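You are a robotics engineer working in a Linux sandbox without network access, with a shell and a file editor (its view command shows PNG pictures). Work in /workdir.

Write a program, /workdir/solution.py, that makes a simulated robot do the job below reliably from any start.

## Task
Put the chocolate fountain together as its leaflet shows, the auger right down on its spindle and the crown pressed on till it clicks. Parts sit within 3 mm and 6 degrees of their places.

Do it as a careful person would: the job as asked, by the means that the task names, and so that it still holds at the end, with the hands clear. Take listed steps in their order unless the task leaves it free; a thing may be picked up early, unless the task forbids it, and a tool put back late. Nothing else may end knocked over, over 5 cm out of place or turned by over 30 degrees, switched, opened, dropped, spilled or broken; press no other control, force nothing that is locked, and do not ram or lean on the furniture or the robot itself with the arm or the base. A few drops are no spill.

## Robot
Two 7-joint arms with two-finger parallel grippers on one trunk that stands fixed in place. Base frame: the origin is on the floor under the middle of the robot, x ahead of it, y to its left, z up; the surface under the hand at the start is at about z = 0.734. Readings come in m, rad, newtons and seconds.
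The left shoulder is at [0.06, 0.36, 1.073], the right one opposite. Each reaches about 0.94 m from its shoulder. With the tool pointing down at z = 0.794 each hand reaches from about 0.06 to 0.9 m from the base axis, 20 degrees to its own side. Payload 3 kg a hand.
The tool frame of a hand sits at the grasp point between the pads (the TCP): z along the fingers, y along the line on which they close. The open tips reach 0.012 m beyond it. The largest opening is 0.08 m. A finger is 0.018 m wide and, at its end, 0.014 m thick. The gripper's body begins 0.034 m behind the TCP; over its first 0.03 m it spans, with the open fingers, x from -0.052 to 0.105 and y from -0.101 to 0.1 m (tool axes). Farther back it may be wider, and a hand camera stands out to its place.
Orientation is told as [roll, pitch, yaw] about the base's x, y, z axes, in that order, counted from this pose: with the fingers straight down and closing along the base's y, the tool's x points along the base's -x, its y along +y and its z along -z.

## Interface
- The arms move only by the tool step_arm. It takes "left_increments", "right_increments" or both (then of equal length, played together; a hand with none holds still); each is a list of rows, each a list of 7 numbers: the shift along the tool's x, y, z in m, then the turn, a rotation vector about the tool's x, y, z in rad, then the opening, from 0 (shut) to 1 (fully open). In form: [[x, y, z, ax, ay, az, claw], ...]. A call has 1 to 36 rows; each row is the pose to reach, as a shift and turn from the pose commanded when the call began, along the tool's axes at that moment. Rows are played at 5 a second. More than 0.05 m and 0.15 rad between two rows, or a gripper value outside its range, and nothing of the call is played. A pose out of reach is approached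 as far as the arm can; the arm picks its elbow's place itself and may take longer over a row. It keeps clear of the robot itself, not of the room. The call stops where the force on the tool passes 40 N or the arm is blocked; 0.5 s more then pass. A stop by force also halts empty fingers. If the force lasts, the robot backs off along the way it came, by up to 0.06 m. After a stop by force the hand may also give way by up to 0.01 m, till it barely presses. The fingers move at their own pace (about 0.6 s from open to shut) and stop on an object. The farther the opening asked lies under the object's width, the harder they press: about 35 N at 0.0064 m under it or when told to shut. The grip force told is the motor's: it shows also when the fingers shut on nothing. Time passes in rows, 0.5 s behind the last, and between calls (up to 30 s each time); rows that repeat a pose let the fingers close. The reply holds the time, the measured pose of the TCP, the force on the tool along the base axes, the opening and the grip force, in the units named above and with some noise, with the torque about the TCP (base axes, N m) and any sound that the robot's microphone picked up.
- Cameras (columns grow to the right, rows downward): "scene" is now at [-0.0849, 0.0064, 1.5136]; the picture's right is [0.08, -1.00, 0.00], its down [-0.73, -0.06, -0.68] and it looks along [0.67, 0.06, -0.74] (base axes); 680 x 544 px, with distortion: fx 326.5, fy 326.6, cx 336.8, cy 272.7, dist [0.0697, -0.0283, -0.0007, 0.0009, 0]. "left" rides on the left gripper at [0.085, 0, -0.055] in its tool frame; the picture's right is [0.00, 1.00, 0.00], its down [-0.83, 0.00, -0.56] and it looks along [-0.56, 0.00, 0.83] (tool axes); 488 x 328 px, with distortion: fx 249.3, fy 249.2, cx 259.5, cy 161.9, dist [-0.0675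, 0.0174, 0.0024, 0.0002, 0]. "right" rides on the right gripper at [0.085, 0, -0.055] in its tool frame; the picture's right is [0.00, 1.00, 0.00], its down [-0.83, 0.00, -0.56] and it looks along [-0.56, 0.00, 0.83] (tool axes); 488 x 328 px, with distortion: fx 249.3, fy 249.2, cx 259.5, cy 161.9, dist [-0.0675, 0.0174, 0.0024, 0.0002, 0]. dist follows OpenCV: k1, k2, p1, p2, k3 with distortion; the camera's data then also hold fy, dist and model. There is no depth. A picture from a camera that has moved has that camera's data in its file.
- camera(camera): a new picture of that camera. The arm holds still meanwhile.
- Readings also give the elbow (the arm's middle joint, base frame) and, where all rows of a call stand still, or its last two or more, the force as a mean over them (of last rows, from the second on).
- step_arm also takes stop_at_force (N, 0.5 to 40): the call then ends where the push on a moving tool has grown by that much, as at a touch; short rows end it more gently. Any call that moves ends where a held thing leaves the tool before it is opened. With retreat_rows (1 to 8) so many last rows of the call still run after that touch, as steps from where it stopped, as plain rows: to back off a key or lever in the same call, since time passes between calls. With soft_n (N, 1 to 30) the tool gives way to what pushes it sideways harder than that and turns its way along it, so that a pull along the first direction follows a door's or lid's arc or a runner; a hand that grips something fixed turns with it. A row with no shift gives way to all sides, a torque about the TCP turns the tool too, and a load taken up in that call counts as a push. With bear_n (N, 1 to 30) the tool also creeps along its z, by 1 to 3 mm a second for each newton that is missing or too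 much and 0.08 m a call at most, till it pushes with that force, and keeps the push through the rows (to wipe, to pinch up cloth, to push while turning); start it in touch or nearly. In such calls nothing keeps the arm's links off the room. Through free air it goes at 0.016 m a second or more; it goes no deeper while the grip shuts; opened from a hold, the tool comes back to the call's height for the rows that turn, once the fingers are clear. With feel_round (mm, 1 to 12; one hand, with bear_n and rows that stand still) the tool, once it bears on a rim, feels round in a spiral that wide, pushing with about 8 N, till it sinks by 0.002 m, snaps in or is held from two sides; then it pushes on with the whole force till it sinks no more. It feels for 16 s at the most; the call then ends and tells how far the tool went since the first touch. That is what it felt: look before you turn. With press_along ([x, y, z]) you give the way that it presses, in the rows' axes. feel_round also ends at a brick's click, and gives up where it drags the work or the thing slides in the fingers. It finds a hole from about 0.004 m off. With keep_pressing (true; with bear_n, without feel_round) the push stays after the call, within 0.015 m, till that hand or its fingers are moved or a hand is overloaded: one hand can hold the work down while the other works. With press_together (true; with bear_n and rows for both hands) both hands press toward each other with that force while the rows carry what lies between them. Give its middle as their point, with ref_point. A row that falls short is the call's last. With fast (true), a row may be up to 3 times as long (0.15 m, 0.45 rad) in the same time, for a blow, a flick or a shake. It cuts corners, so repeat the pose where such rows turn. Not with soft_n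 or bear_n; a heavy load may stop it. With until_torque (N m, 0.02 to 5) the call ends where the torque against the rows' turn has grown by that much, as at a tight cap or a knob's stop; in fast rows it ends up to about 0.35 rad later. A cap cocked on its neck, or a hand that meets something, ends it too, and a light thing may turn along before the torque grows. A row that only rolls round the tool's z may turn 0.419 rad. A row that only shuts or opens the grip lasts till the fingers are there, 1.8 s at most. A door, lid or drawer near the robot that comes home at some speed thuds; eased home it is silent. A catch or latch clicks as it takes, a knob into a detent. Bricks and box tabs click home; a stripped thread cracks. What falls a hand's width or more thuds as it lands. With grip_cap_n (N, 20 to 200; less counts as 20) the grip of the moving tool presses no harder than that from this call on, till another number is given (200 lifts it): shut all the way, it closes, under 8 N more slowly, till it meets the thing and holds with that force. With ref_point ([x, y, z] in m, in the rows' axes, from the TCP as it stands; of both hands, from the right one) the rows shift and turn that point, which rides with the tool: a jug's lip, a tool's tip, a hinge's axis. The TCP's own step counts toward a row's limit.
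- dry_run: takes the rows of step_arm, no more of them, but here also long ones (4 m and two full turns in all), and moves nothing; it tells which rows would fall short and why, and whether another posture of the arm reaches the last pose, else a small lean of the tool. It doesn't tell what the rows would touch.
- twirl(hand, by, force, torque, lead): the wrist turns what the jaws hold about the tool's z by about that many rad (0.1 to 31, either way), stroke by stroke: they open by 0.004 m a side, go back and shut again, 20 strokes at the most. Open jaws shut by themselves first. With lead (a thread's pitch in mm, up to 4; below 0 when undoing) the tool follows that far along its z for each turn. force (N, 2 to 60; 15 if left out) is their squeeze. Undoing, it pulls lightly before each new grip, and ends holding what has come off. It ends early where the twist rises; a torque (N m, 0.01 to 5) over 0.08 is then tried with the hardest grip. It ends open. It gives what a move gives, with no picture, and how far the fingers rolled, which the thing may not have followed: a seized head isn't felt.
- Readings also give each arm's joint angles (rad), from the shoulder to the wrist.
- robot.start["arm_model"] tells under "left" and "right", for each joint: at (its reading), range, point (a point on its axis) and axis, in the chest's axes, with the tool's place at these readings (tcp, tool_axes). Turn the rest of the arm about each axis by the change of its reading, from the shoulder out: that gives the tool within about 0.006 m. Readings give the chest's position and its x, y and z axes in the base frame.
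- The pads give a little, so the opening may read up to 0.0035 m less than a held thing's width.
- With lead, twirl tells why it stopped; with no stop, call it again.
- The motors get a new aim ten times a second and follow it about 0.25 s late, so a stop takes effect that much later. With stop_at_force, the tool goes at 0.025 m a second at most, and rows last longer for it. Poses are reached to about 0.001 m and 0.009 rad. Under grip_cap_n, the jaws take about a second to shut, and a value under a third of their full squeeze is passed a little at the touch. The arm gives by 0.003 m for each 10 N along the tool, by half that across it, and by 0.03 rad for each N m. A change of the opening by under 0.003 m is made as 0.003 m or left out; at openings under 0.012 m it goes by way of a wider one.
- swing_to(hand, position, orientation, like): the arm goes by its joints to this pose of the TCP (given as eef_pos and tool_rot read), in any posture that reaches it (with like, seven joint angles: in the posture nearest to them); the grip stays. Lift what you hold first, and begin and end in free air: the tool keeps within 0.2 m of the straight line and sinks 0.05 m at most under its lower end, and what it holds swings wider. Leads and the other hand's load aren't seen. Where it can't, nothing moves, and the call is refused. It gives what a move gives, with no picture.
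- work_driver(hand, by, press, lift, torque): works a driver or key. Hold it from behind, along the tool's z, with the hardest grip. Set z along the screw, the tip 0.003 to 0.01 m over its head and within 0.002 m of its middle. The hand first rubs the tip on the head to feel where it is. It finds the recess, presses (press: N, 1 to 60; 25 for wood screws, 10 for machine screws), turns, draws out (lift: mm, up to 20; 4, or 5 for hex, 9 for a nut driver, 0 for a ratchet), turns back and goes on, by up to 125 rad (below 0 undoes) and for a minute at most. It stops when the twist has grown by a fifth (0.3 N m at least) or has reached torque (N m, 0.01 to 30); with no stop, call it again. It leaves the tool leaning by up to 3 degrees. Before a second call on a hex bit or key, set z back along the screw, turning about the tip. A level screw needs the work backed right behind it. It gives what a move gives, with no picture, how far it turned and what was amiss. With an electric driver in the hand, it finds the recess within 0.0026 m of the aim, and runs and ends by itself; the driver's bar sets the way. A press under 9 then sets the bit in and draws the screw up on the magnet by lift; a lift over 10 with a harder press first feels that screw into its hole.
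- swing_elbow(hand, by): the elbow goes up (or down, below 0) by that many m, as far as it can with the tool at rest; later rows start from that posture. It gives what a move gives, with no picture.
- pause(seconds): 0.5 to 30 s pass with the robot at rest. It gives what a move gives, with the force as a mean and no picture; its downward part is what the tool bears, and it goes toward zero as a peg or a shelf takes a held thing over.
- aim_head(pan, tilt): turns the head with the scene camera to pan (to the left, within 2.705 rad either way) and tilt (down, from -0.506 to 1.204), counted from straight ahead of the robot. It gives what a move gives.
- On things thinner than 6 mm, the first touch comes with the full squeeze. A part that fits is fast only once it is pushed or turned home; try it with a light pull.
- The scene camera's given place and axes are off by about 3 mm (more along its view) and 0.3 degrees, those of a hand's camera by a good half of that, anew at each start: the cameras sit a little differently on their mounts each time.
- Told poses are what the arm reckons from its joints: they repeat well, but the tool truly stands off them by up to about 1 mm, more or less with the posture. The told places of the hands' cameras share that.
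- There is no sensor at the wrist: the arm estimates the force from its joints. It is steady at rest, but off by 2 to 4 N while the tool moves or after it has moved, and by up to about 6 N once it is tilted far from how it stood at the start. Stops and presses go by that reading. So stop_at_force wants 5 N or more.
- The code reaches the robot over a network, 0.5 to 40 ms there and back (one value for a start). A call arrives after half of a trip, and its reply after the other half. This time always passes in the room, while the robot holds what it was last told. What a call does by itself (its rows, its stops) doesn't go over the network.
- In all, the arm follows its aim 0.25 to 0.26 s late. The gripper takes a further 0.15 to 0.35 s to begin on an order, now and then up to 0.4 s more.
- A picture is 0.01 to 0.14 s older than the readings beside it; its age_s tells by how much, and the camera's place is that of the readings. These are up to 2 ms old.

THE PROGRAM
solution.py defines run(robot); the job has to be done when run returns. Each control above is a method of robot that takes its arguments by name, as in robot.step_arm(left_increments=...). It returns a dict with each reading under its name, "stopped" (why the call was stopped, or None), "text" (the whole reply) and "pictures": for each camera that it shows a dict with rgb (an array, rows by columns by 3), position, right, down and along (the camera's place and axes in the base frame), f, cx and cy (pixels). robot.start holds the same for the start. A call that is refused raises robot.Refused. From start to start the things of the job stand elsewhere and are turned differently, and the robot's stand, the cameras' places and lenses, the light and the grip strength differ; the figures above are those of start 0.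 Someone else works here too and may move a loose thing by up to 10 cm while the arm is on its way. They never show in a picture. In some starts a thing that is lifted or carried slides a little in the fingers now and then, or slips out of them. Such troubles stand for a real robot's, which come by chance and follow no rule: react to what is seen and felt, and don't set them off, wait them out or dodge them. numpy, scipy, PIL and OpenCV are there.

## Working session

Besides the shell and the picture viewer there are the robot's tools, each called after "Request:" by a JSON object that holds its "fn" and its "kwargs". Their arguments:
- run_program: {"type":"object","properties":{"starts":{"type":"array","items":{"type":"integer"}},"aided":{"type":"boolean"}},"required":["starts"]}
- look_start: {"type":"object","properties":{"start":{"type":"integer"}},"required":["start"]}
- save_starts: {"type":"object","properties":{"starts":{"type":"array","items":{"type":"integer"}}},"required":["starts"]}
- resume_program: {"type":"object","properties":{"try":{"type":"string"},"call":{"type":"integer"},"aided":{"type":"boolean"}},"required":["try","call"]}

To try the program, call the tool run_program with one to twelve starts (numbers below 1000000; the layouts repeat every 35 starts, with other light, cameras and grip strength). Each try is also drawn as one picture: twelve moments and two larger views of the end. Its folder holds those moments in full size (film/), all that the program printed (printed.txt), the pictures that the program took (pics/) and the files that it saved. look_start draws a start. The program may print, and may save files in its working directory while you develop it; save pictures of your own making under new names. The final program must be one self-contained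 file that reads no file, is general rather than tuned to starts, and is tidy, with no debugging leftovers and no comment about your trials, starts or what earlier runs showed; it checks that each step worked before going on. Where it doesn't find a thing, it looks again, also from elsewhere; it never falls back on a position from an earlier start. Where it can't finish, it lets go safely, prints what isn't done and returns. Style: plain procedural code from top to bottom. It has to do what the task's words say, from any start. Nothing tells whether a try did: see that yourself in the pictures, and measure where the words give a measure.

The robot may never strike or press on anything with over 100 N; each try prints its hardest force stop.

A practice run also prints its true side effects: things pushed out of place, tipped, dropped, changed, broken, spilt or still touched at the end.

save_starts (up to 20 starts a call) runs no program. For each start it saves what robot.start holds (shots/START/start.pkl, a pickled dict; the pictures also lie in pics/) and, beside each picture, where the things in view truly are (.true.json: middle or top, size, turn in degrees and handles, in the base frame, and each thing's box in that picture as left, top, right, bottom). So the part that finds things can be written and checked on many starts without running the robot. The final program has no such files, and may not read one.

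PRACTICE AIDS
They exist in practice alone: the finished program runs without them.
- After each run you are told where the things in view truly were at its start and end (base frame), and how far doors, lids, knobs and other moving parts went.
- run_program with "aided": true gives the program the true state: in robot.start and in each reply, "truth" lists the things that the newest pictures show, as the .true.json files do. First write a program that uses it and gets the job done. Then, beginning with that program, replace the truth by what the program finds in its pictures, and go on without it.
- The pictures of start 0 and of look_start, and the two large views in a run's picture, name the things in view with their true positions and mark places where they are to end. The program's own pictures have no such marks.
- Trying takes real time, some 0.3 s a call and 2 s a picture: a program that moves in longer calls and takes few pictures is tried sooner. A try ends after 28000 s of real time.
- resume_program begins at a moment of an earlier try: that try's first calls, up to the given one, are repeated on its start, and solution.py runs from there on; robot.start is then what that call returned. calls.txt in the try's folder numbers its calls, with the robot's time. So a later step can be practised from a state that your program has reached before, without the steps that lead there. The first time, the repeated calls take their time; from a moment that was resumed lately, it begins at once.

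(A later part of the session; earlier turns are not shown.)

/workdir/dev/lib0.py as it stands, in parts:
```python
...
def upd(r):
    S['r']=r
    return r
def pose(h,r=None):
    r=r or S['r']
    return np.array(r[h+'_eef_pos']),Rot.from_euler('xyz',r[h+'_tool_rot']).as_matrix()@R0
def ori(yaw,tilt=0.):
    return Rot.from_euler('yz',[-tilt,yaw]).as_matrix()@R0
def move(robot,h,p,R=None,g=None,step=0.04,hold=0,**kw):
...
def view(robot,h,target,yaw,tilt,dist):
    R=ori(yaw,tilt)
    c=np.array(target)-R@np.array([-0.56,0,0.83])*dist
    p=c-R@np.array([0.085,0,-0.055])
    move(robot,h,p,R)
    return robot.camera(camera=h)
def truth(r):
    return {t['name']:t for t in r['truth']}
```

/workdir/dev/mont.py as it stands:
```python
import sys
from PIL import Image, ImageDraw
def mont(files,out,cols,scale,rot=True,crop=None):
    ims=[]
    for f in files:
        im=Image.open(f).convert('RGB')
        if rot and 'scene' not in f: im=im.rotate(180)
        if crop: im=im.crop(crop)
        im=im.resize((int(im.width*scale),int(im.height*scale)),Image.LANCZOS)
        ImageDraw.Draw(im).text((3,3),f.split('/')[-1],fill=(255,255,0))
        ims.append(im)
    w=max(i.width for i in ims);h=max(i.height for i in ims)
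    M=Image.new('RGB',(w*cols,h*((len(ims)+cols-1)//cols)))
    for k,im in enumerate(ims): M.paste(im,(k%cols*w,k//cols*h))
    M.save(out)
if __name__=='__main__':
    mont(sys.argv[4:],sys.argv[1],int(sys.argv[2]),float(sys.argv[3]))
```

View /workdir/pics/a.png

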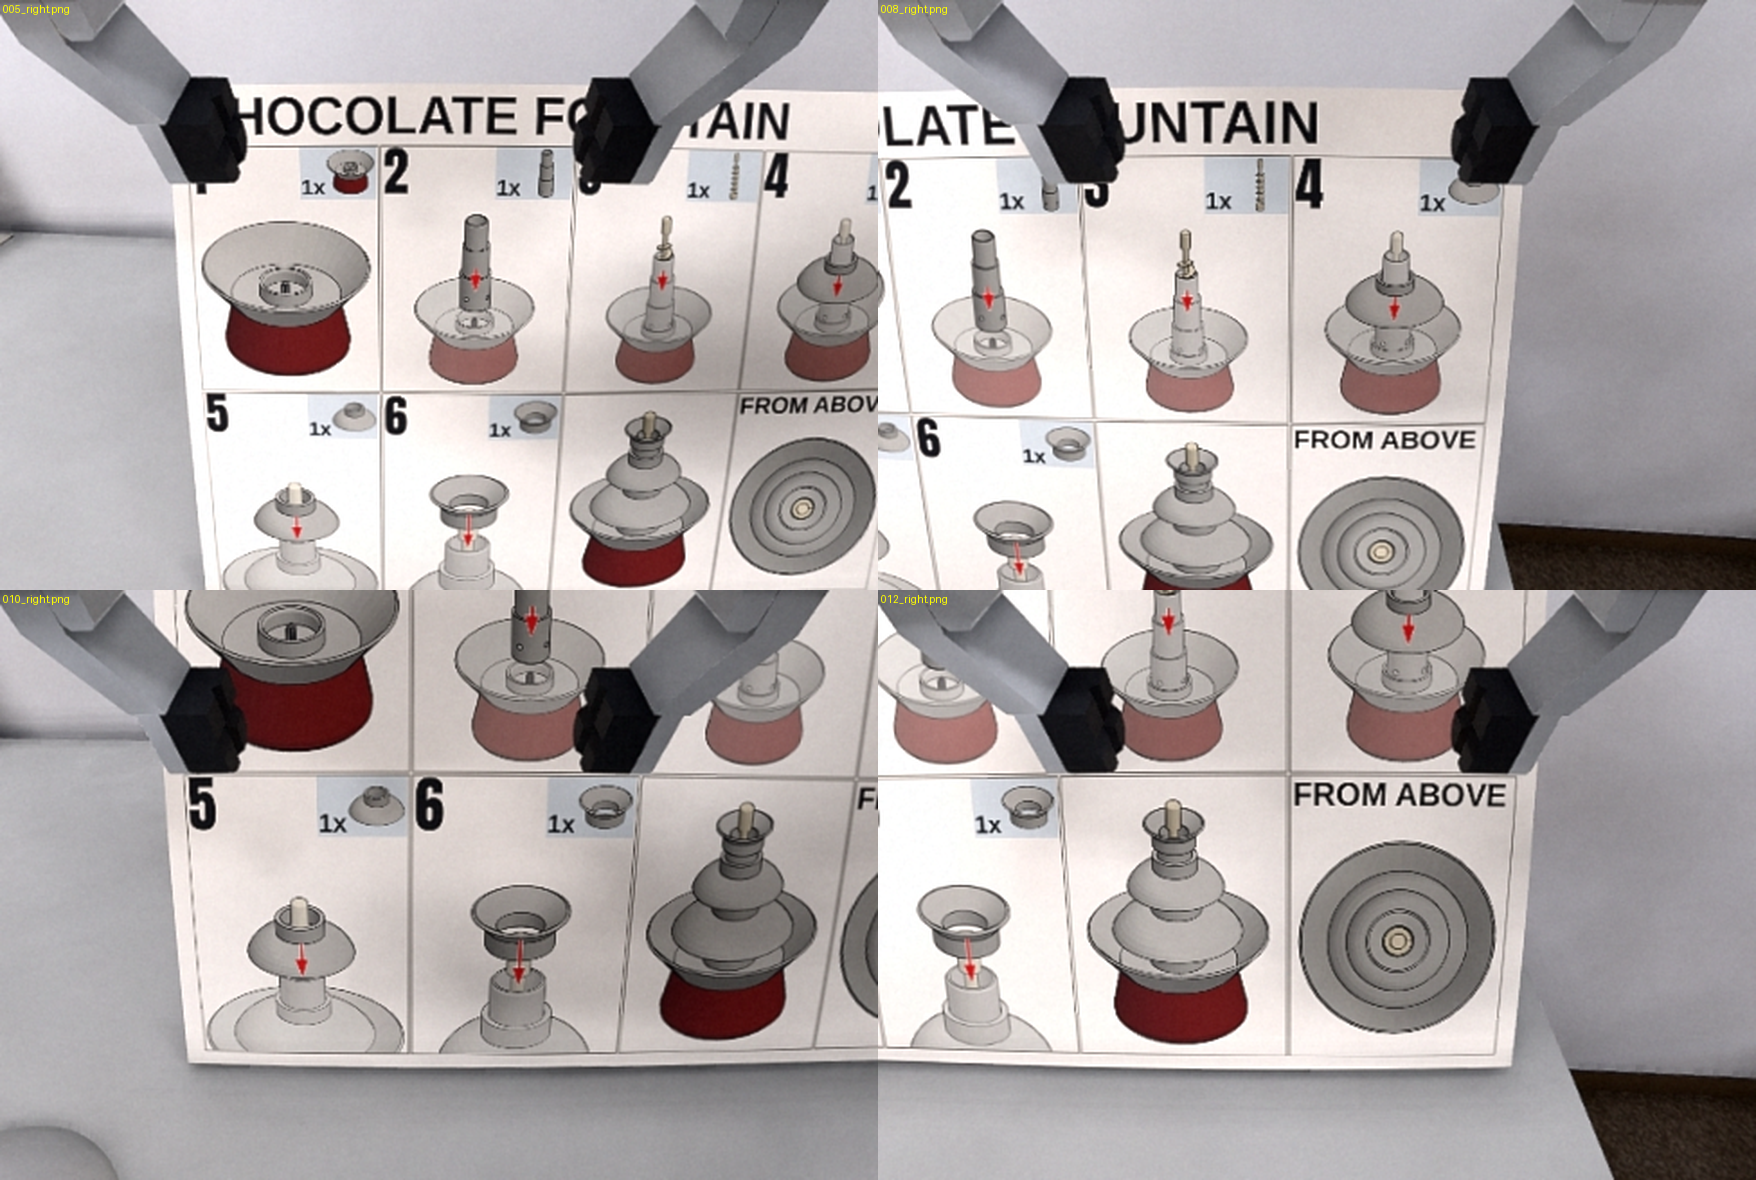

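View /workdir/pics/b.png

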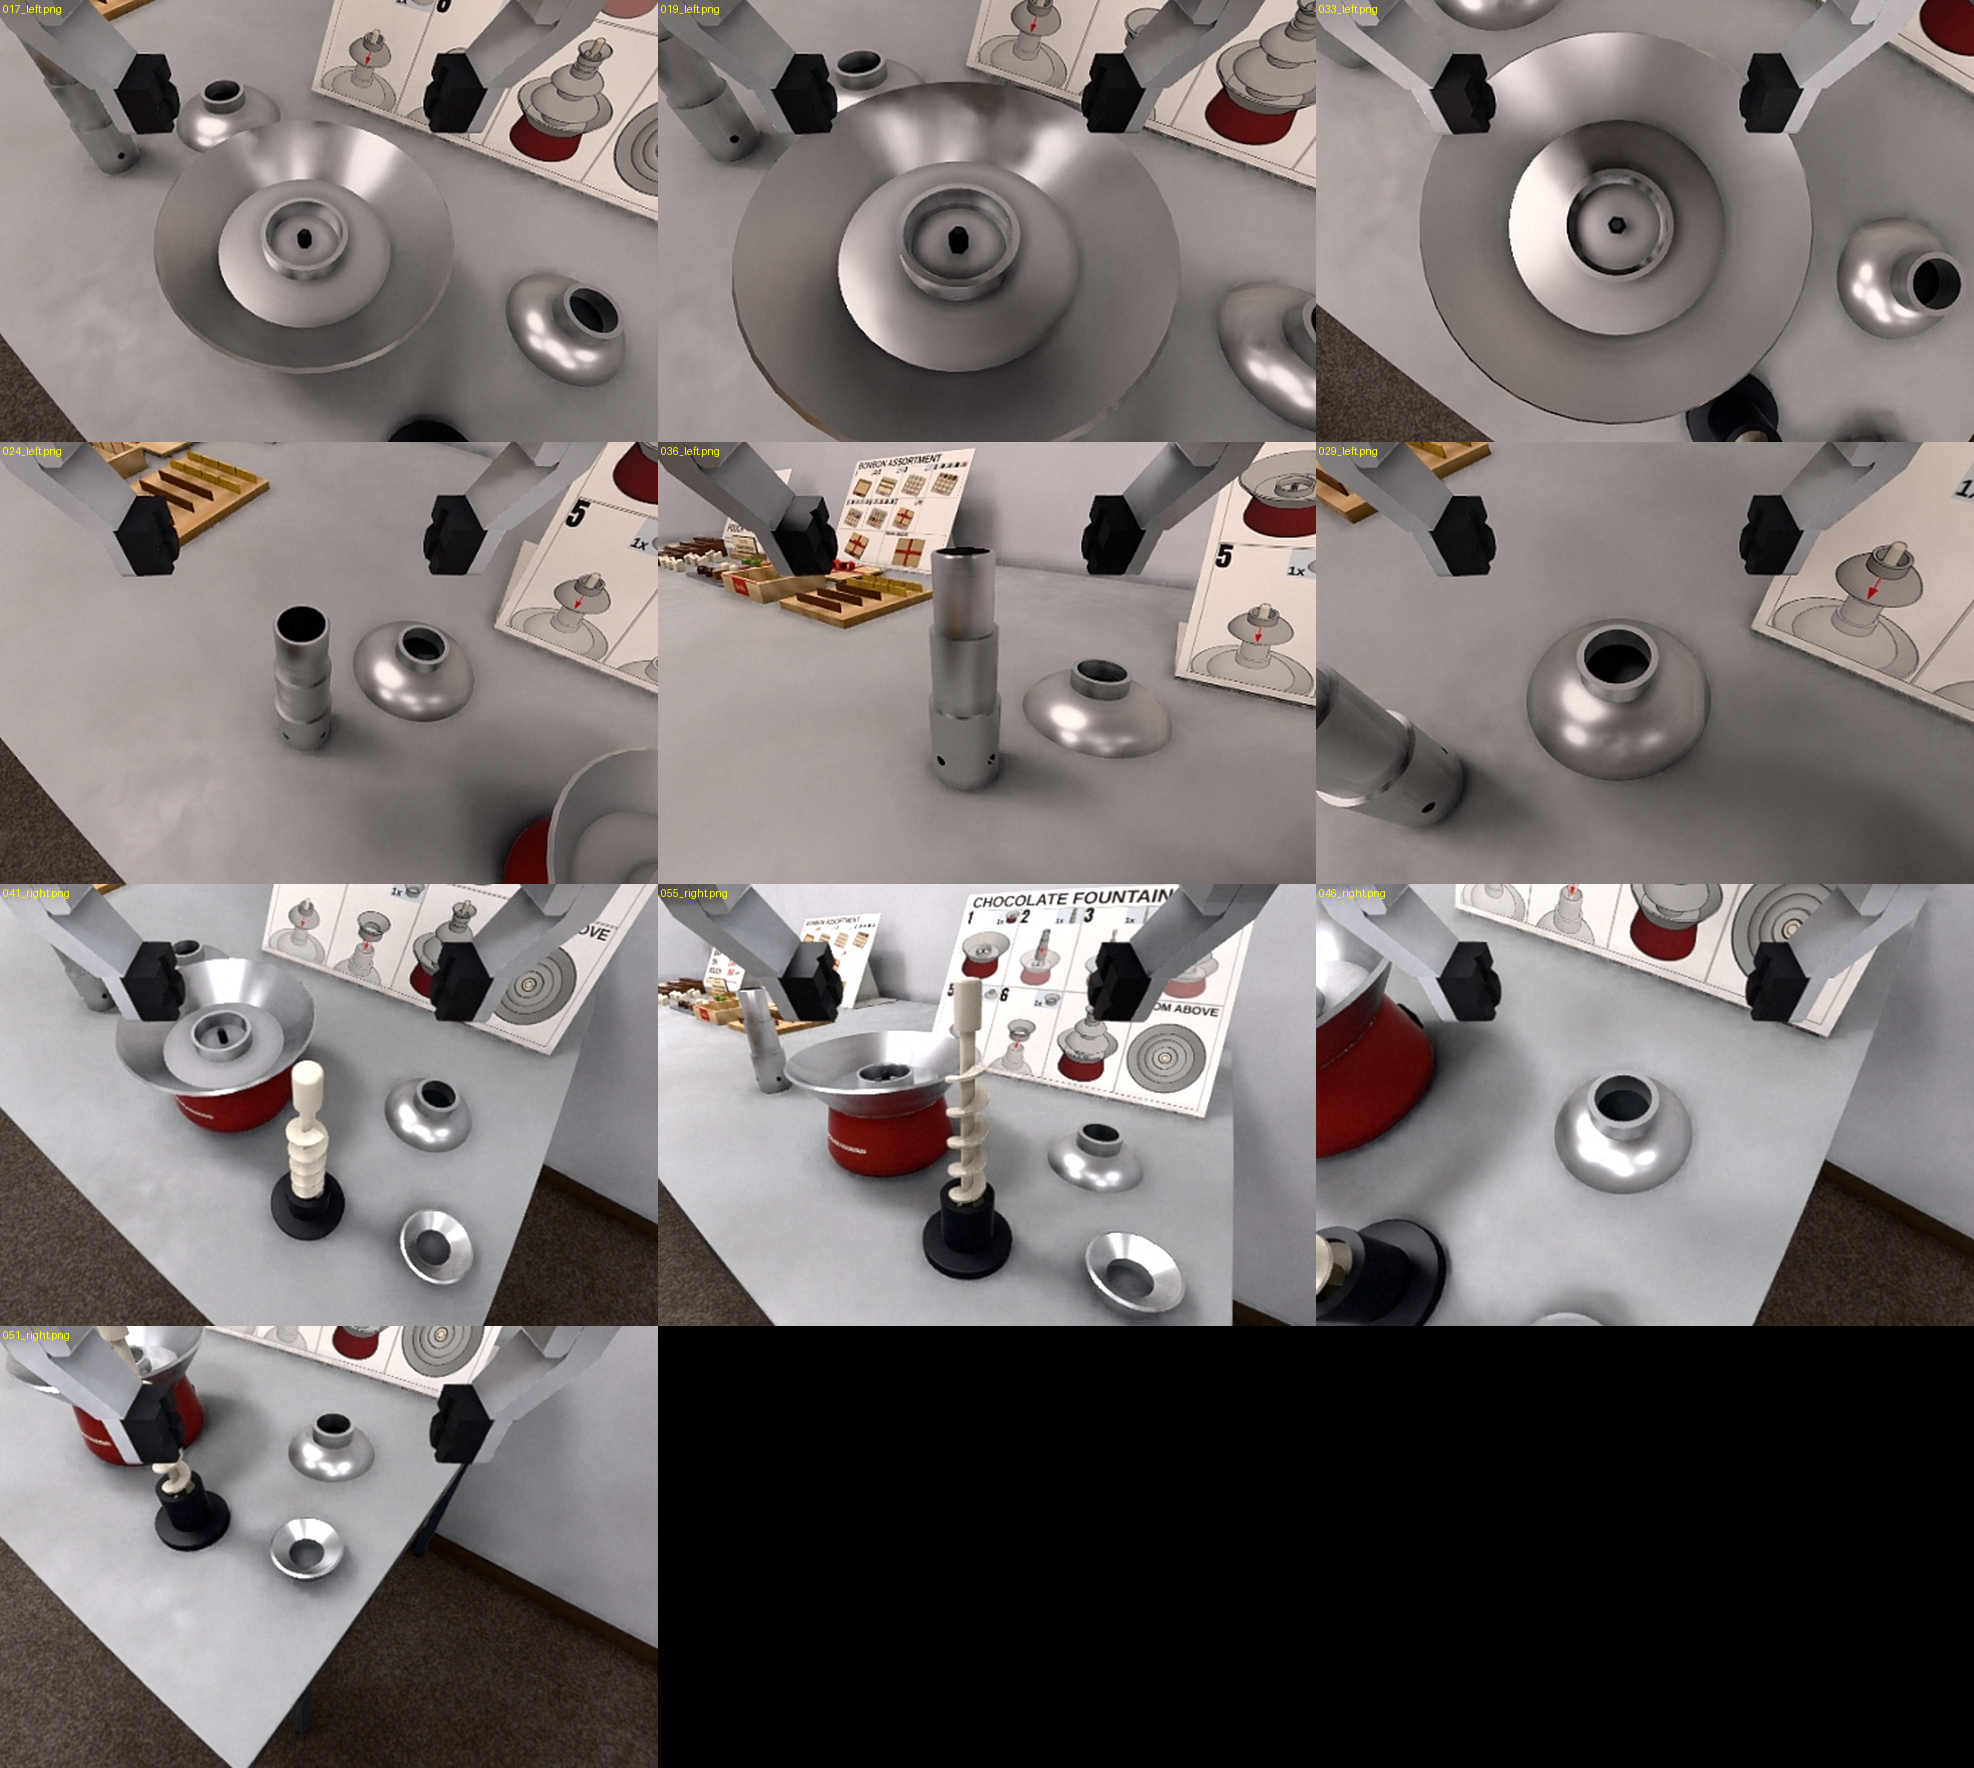

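```bash
cd /workdir; cat > dev/geo.py <<'E'
import numpy as np, cv2, json
from PIL import Image
def load(f):
    c=json.load(open(f.replace('.png','.json')))
    for k in ('position','right','down','along','dist'): c[k]=np.array(c[k],float)
    c['rgb']=np.array(Image.open(f).convert('RGB'))
    return c
def project(c,P):
    P=np.asarray(P,float)
    d=P-c['position']
    z=d@c['along']; x=d@c['right']/z; y=d@c['down']/z
    k1,k2,p1,p2,k3=c['dist']; r=x*x+y*y
    g=1+r*(k1+r*(k2+r*k3))
    return np.stack([c['f']*(x*g+2*p1*x*y+p2*(r+2*x*x))+c['cx'],c['fy']*(y*g+p1*(r+2*y*y)+2*p2*x*y)+c['cy']],-1)
def rect(c,foot,w,z0,z1,s=5,grid=10):
    foot=np.array(foot)
    d=foot-c['position']; d[2]=0; d/=np.linalg.norm(d); e=np.array([d[1],-d[0],0])
    u=np.arange(-w*s,w*s+1)/s/1000; v=np.arange(z1*s,z0*s-1,-1)/s/1000
    P=foot+u[None,:,None]*e+v[:,None,None]*np.array([0,0,1.])
    q=project(c,P).astype(np.float32)
    im=cv2.remap(c['rgb'],q[...,0],q[...,1],cv2.INTER_CUBIC)
    o=im.copy()
    for x in range(-w//grid*grid,w+1,grid):
        cv2.line(o,((x+w)*s,0),((x+w)*s,im.shape[0]),(0,255,0),1)
    for z in range(z0//grid*grid,z1+1,grid):
        cv2.line(o,(0,(z1-z)*s),(im.shape[1],(z1-z)*s),(0,255,0),1)
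    im=cv2.addWeighted(im,.75,o,.25,0)
    for z in range(z0//grid*grid,z1+1,grid): cv2.putText(im,str(z),(0,(z1-z)*s),0,.4,(255,255,0))
    for x in range(-w//grid*grid,w+1,grid): cv2.putText(im,str(x),((x+w)*s,10),0,.4,(255,255,0))
    return im
def hcat(ims):
    h=max(i.shape[0] for i in ims)
    return np.hstack([np.pad(i,((0,h-i.shape[0]),(0,4),(0,0))) for i in ims])
def vcat(ims):
    h=max(i.shape[1] for i in ims)
    return np.vstack([np.pad(i,((0,4),(0,h-i.shape[1]),(0,0))) for i in ims])
E
cat > dev/m1.py <<'E'
from geo import *
P='runs/004_start0/pics/'
z=0.734
a=hcat([rect(load(P+'036_left.png'),(0.736,0.342,z),30,-20,155),rect(load(P+'055_right.png'),(0.459,0.063,z),40,-30,185),
 vcat([rect(load(P+'036_left.png'),(0.802,0.232,z),70,-30,55),rect(load(P+'055_right.png'),(0.554,-0.062,z),70,-20,50),rect(load(P+'051_right.png'),(0.419,-0.037,z),70,-25,40)])])
Image.fromarray(a).save('pics/a.png')
E
PYTHONPATH=dev python3 dev/m1.py
```

```text
Traceback (most recent call last):
  File "/workdir/dev/m1.py", line 1, in <module>
    from geo import *
  File "/workdir/dev/geo.py", line 1, in <module>
    import numpy as np, cv2, json
ModuleNotFoundError: No module named 'cv2'
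```

View /workdir/pics/a.png

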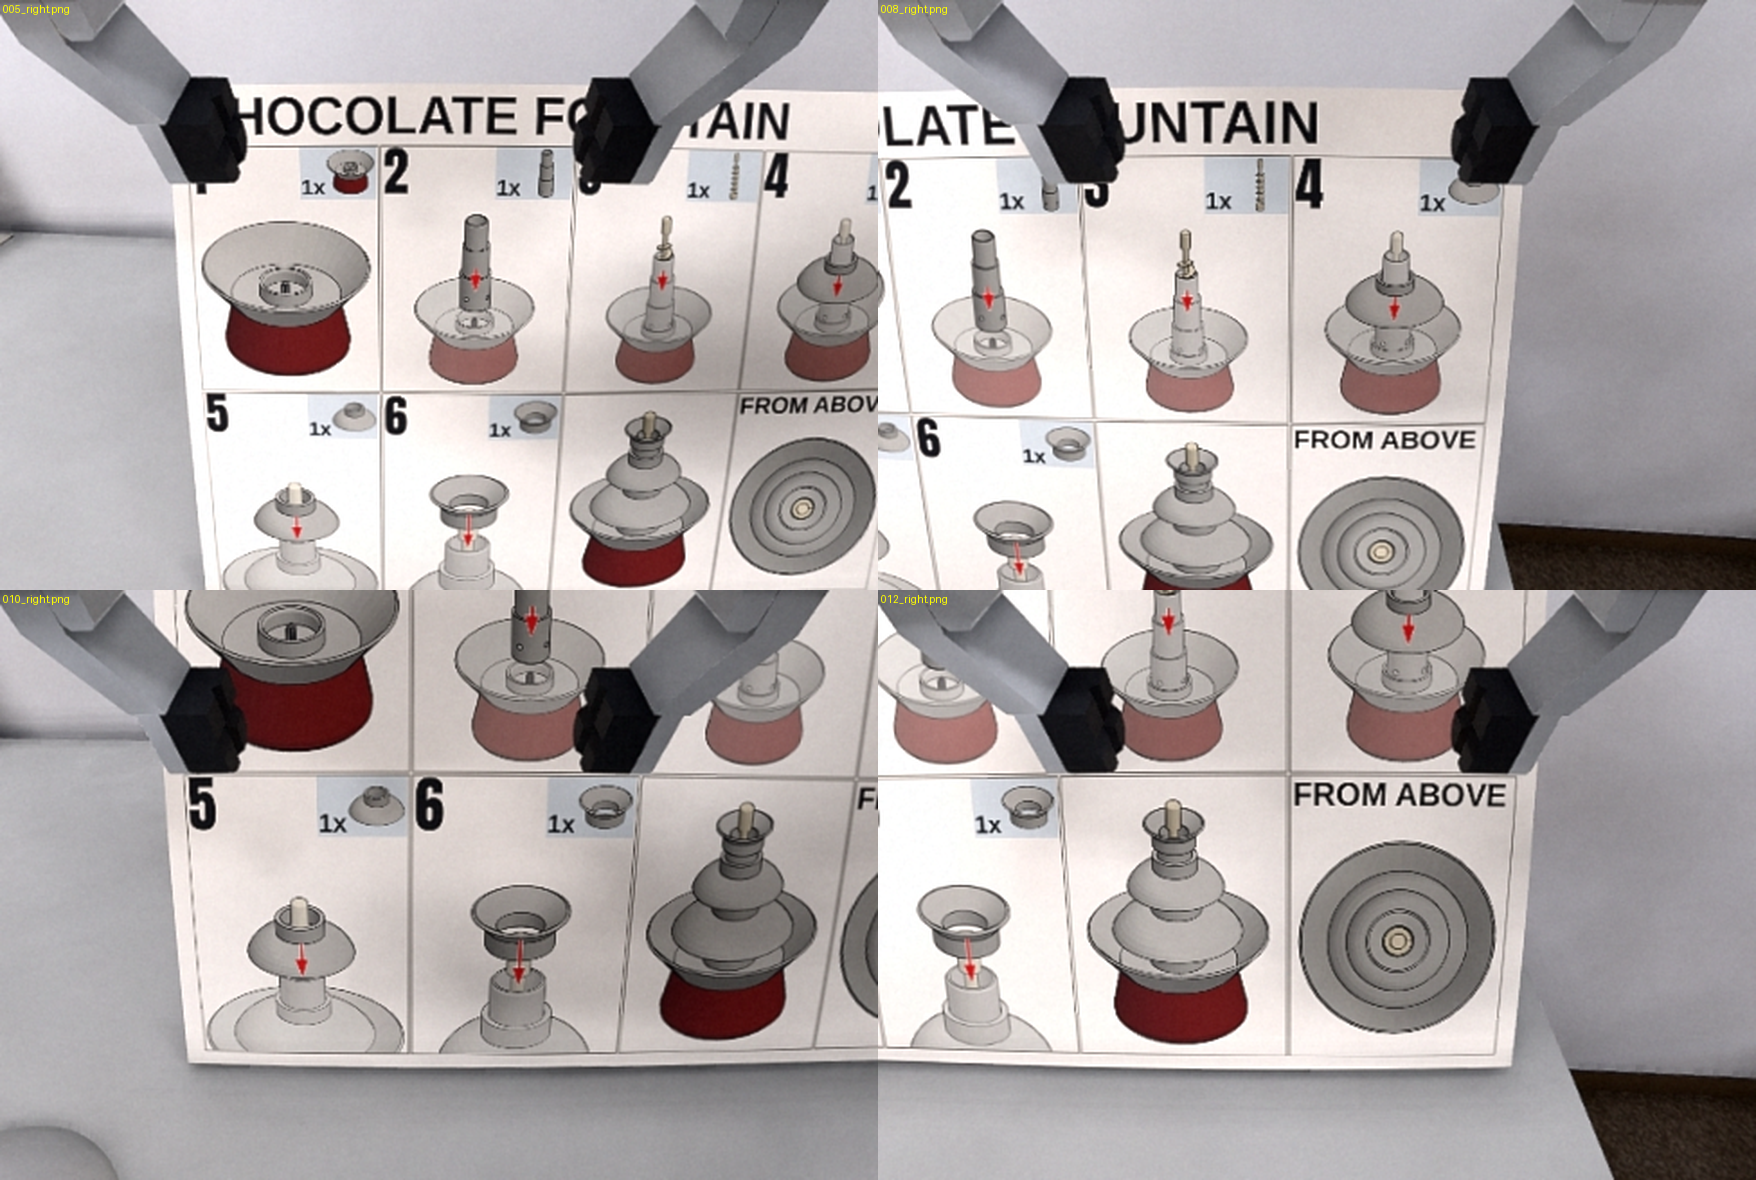

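```bash
cd /workdir; rm pics/a.png; python3 dev/m1.py
```

```text
(no output)
```

View /workdir/pics/a.png

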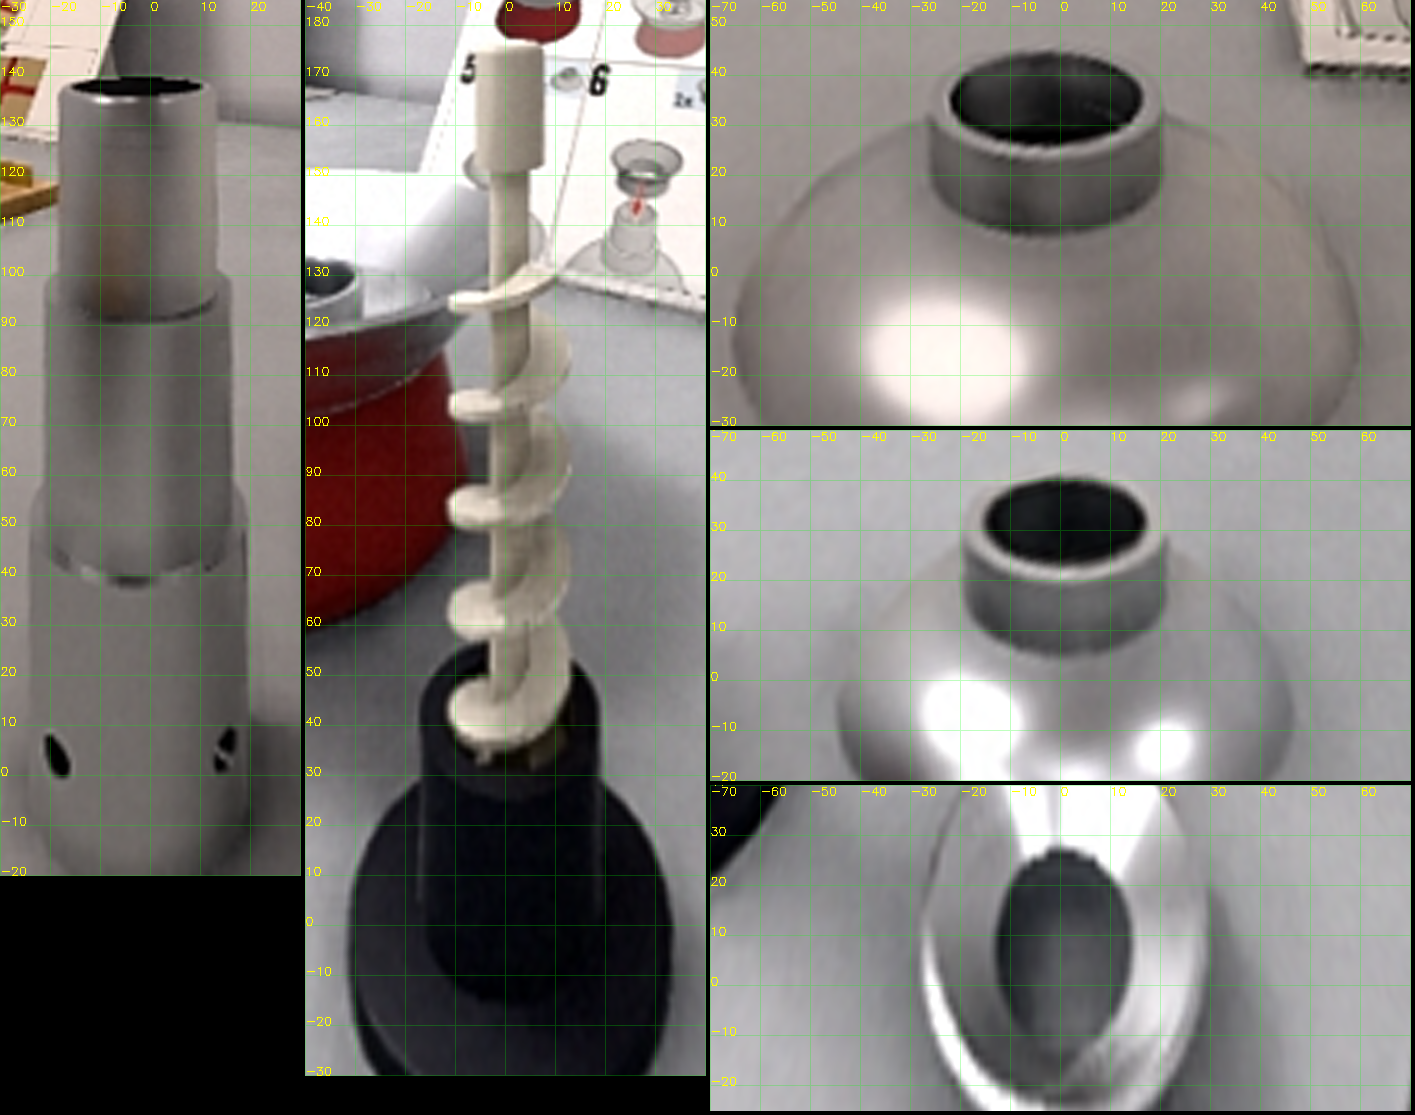

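```bash
cd /workdir; cat > dev/e2.py <<'E'
def run(robot):
    upd(robot.start)
    T=truth(robot.start); z=T['fountain base']['foot_top_z'][0]
    H=np.array([0.5,0.0,1.15])
    move(robot,'right',H,ori(0))
    view(robot,'left',H+[-0.02,0,0.04],-np.pi/2,0.977,0.3)
    move(robot,'right',H,ori(np.pi/2))
    view(robot,'left',H+[0,0,0.0],-np.pi/2,0.977,0.17)
    for h,o,n,gz,lk in (('right','left','fountain crown',0.018,[-0.008]),('right','left','small fountain tier',0.033,[-0.015]),('right','left','fountain auger',0.165,[-0.15]),('left','right','fountain column',0.125,[-0.03,-0.11]),('left','right','large fountain tier',0.037,[-0.015])):
        s=1 if h=='right' else -1
        move(robot,o,[0.45,0.45*s,1.15],ori(-s*np.pi/2,0.5))
        p=np.array([*T[n]['centre'][:2],z+gz])
        move(robot,h,[p[0],p[1],1.05],ori(0),g=1)
        move(robot,h,p+[0,0,0.05],ori(0))
        robot.camera(camera=h)
        move(robot,h,p,ori(0),stop_at_force=8)
        move(robot,h,pose(h)[0],g=0)
        robot.camera(camera=h)
        move(robot,h,p+[0,0,0.06],step=0.01)
        move(robot,h,[p[0],p[1],1.1])
        move(robot,h,H,ori(s*np.pi/2))
        robot.camera(camera=h)
        for d in lk:
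            view(robot,o,H+[0,0,d],-s*np.pi/2,0.977,0.15)
        view(robot,o,H+[0,0,d-0.01],-s*np.pi/2,1.55,0.15)
        move(robot,o,[0.45,0.45*s,1.15],ori(-s*np.pi/2,0.5))
        move(robot,h,[p[0],p[1],1.1],ori(0))
        move(robot,h,p+[0,0,0.05],ori(0))
        move(robot,h,p,ori(0),stop_at_force=8)
        move(robot,h,pose(h)[0],g=1)
        move(robot,h,[p[0],p[1],1.1],ori(0))
E
cat dev/lib0.py dev/e2.py > solution.py
```

```text
(no output)
```

Request:
{"fn": "run_program", "kwargs": {"starts": [0], "aided": true}}

```text
start 0: the program ran to its end; ended at 180 s after 113 calls; force stops 0; side effects: none; picture: runs/005_start0/film.png
truly, at the start (base frame, m): fountain base middle [0.591, 0.141, 0.783], turned -128.0 degrees; fountain column middle [0.736, 0.342, 0.804], turned 137.0 degrees; fountain auger middle [0.459, 0.063, 0.827], turned -132.0 degrees; large fountain tier middle [0.802, 0.232, 0.753], turned 70.0 degrees; small fountain tier middle [0.554, -0.062, 0.751], turned -9.0 degrees; fountain crown middle [0.419, -0.037, 0.745], turned -10.0 degrees; fountain leaflet middle [0.824, -0.095, 0.867], turned -121.0 degrees; auger stand middle [0.459, 0.063, 0.757], turned -132.0 degrees
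truly, at the end (base frame, m): fountain base middle [0.591, 0.141, 0.783], turned -128.0 degrees; fountain column middle [0.716, 0.156, 0.756], turned 15.0 degrees; fountain auger middle [0.458, 0.063, 0.827], turned -132.0 degrees; large fountain tier middle [0.802, 0.231, 0.753], turned 75.0 degrees; small fountain tier middle [0.553, -0.062, 0.751], turned -9.0 degrees; fountain crown middle [0.421, -0.042, 0.745], turned -12.0 degrees; fountain leaflet middle [0.824, -0.095, 0.867], turned -121.0 degrees
] err mm [0.  0.1 0. ] rot err [-0.    -0.     0.008] F [1.3, -1.1, 1.0] gap 0.08 0.1 None 
t=146.8 left at [0.7366 0.3432 1.0997] err mm [ 0.6  1.2 -0.3] rot err [-0.003 -0.002 -0.002] F [-0.1, -1.0, 0.6] gap 0.08 0.0 None 
t=147.6 right at [ 0.4503 -0.449   1.1503] err mm [0.3 1.  0.3] rot err [0.005 0.004 0.002] F [0.0, 0.0, 0.4] gap 0.0796 0.1 None 
t=148.9 left at [0.8021 0.2313 1.0502] err mm [ 0.1 -0.7  0.2] rot err [-0.002  0.002  0.   ] F [-0.2, -0.7, 0.1] gap 0.08 0.1 None 
t=150.6 left at [0.802  0.2327 0.8212] err mm [0.  0.7 0.2] rot err [-0.003  0.002 -0.002] F [-0.6, -0.5, 0.8] gap 0.08 0.2 None 
t=153.1 left at [0.8016 0.2318 0.7701] err mm [-0.4 -0.2 -0.9] rot err [ 0.005  0.003 -0.002] F [1.2, -0.5, 1.4] gap 0.08 0.0 None 
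t=154.7 left at [0.8016 0.2318 0.77  ] err mm [ 0.   0.  -0.1] rot err [0. 0. 0.] F [1.3, -0.7, 1.6] gap 0.0458 35.1 None 
t=156.6 left at [0.802  0.2321 0.831 ] err mm [0.  0.1 0. ] rot err [0. 0. 0.] F [-1.0, -0.7, -1.0] gap 0.0458 34.9 None 
t=158.7 left at [0.8008 0.2327 1.1   ] err mm [-1.2  0.7  0. ] rot err [0.    0.002 0.002] F [0.3, -1.6, 0.4] gap 0.0458 35.7 None 
t=161.9 left at [ 4.9980e-01 -7.0000e-04  1.1495e+00] err mm [-0.2 -0.7 -0.5] rot err [ 0.002 -0.    -0.   ] F [1.6, 0.2, 0.8] gap 0.0451 32.7 None 
t=164.7 right at [ 0.5003 -0.0567  1.1736] err mm [ 0.3  0.3 -1.1] rot err [-0.003  0.002 -0.001] F [-0.4, -0.6, 0.6] gap 0.0796 0.0 None 
t=166.2 right at [ 0.4998 -0.07    1.1275] err mm [-0.2 -0.5  0.1] rot err [-0.003 -0.008  0.001] F [-1.6, -0.5, 3.0] gap 0.0796 0.2 None 
t=168.7 right at [ 0.4501 -0.4505  1.1495] err mm [ 0.1 -0.5 -0.5] rot err [ 0.01  -0.    -0.004] F [-0.4, 0.9, 0.5] gap 0.0796 0.1 None 
t=171.8 left at [0.8018 0.2317 1.101 ] err mm [-0.2 -0.3  1. ] rot err [-0.004 -0.005 -0.005] F [0.0, -0.2, -0.5] gap 0.0449 31.9 None 
t=173.9 left at [0.8022 0.233  0.8215] err mm [0.2 1.  0.5] rot err [-0.004 -0.005  0.003] F [-0.1, -0.3, 0.2] gap 0.0449 32.3 None 
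t=176.5 left at [0.803  0.2316 0.7805] err mm [ 1.  -0.4  9.5] rot err [0.005 0.005 0.003] F [0.7, 0.4, 1.0] gap 0.0449 31.9 stopped in row 2 (left hand): the force on the tool changed by as much as was asked; the commanded pose now lies on the row's line, as far along as the tool got 
t=177.6 left at [0.802  0.2316 0.7804] err mm [-1.   0.  -0.1] rot err [0. 0. 0.] F [0.0, 0.0, 1.5] gap 0.0798 0.0 None 
t=179.7 left at [0.8019 0.2326 1.1003] err mm [-0.1  0.6  0.3] rot err [0.003 0.002 0.004] F [0.7, 0.1, 1.5] gap 0.0798 0.0 None
```

```bash
cd /workdir; R=runs/005_start0; grep -v "gap 0.0[78]" $R/printed.txt | sed 's/err mm.*F \[/F [/' | cut -c1-170; ls $R/pics/*.png | xargs -n1 basename | tr '\n' ' '; python3 dev/mont.py pics/a.png 5 0.8 $(ls $R/pics/*.png | tail -n +4)
```

```text
t=21.5 right at [ 0.4196 -0.0374  0.7522] F [-0.1, 0.1, 0.1] gap 0.0536 35.0 None 
t=23.4 right at [ 0.4189 -0.0379  0.8115] F [0.6, 1.0, -0.6] gap 0.0423 0.1 stopped in row 6 (right hand): the held thing left the tool; the commanded pose is now the mea
t=25.5 right at [ 0.4184 -0.0368  1.1006] F [0.5, 0.7, -0.8] gap 0.0 26.8 None 
t=28.6 right at [ 0.5002 -0.      1.1487] F [-0.5, 0.0, 0.2] gap 0.0 27.3 None 
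t=38.3 right at [ 0.419  -0.0366  1.0997] F [0.6, 1.4, 1.1] gap 0.0 27.3 None 
t=40.5 right at [ 0.4178 -0.0375  0.802 ] F [0.1, 0.2, 0.7] gap 0.0 27.2 None 
t=42.9 right at [ 0.4181 -0.037   0.7656] F [-0.1, 0.3, 1.6] gap 0.0 27.3 stopped in row 2 (right hand): the force on the tool changed by as much as was asked; the comman
t=54.9 right at [ 0.5539 -0.0618  0.7675] F [-0.7, 0.1, 0.6] gap 0.04 35.0 None 
t=56.6 right at [ 0.554  -0.062   0.8267] F [0.5, 1.1, -0.6] gap 0.04 34.9 None 
t=58.5 right at [ 0.5546 -0.0634  1.1005] F [0.7, 0.4, -1.0] gap 0.04 35.1 None 
t=61.6 right at [ 4.9990e-01 -4.0000e-04  1.1501e+00] F [-0.4, -1.4, -0.4] gap 0.04 34.6 None 
t=71.3 right at [ 0.5541 -0.062   1.0994] F [-0.8, 0.0, -0.4] gap 0.04 35.3 None 
t=73.4 right at [ 0.5534 -0.0603  0.8179] F [-0.5, -1.6, 0.2] gap 0.04 34.9 None 
t=75.9 right at [ 0.5538 -0.0624  0.7675] F [0.2, 0.4, 2.4] gap 0.0398 34.6 None 
t=87.0 right at [0.4587 0.0627 0.8987] F [0.1, 1.2, 0.9] gap 0.0136 35.6 None 
t=89.0 right at [0.4595 0.0628 0.9591] F [-0.6, -0.8, -1.3] gap 0.0138 34.9 None 
t=90.3 right at [0.4589 0.063  1.0999] F [0.4, 0.2, -0.5] gap 0.0138 35.0 None 
t=93.5 right at [5.0010e-01 2.0000e-04 1.1509e+00] F [-0.1, 0.4, -0.8] gap 0.0138 34.8 None 
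t=104.3 right at [0.4582 0.0625 1.1001] F [1.1, -0.2, 1.4] gap 0.0138 35.1 None 
t=105.8 right at [0.4601 0.0634 0.9486] F [0.0, -0.6, -0.5] gap 0.0138 35.0 None 
t=108.3 right at [0.4586 0.063  0.8996] F [1.0, 0.3, 0.3] gap 0.0138 34.9 None 
t=124.9 left at [0.7351 0.3415 0.8592] F [1.2, 0.5, 1.2] gap 0.0308 35.3 None 
t=126.6 left at [0.7358 0.3426 0.9187] F [1.1, -0.9, 0.2] gap 0.0308 34.8 None 
t=128.1 left at [0.7357 0.3416 1.1002] F [0.3, 0.1, -1.0] gap 0.0308 34.8 None 
t=129.4 left at [0.6709 0.2477 1.1142] F [-0.7, -0.2, 1.4] gap 0.0 27.3 stopped in row 4 (left hand): the held thing left the tool; the commanded pose is now the measured
t=138.7 left at [0.7364 0.3422 1.1   ] F [0.4, -0.7, -0.2] gap 0.0 27.2 None 
t=140.4 left at [0.7361 0.3416 0.9087] F [0.4, 0.7, 0.4] gap 0.0 27.1 None 
t=142.9 left at [0.7355 0.342  0.8593] F [1.1, -1.3, 0.6] gap 0.0 27.2 None 
t=154.7 left at [0.8016 0.2318 0.77  ] F [1.3, -0.7, 1.6] gap 0.0458 35.1 None 
t=156.6 left at [0.802  0.2321 0.831 ] F [-1.0, -0.7, -1.0] gap 0.0458 34.9 None 
t=158.7 left at [0.8008 0.2327 1.1   ] F [0.3, -1.6, 0.4] gap 0.0458 35.7 None 
t=161.9 left at [ 4.9980e-01 -7.0000e-04  1.1495e+00] F [1.6, 0.2, 0.8] gap 0.0451 32.7 None 
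t=171.8 left at [0.8018 0.2317 1.101 ] F [0.0, -0.2, -0.5] gap 0.0449 31.9 None 
t=173.9 left at [0.8022 0.233  0.8215] F [-0.1, -0.3, 0.2] gap 0.0449 32.3 None 
t=176.5 left at [0.803  0.2316 0.7805] F [0.7, 0.4, 1.0] gap 0.0449 31.9 stopped in row 2 (left hand): the force on the tool changed by as much as was asked; the commande
000_left.png 000_right.png 000_scene.png 004_left.png 007_left.png 013_right.png 016_right.png 022_right.png 024_left.png 026_left.png 039_right.png 043_right.png 048_right.png 051_left.png 053_left.png 066_right.png 069_right.png 074_right.png 077_left.png 079_left.png 092_left.png 096_left.png 100_left.png 103_right.png 105_right.png 107_right.png 119_left.png 122_left.png 127_left.png 129_right.png 131_right.png 
```

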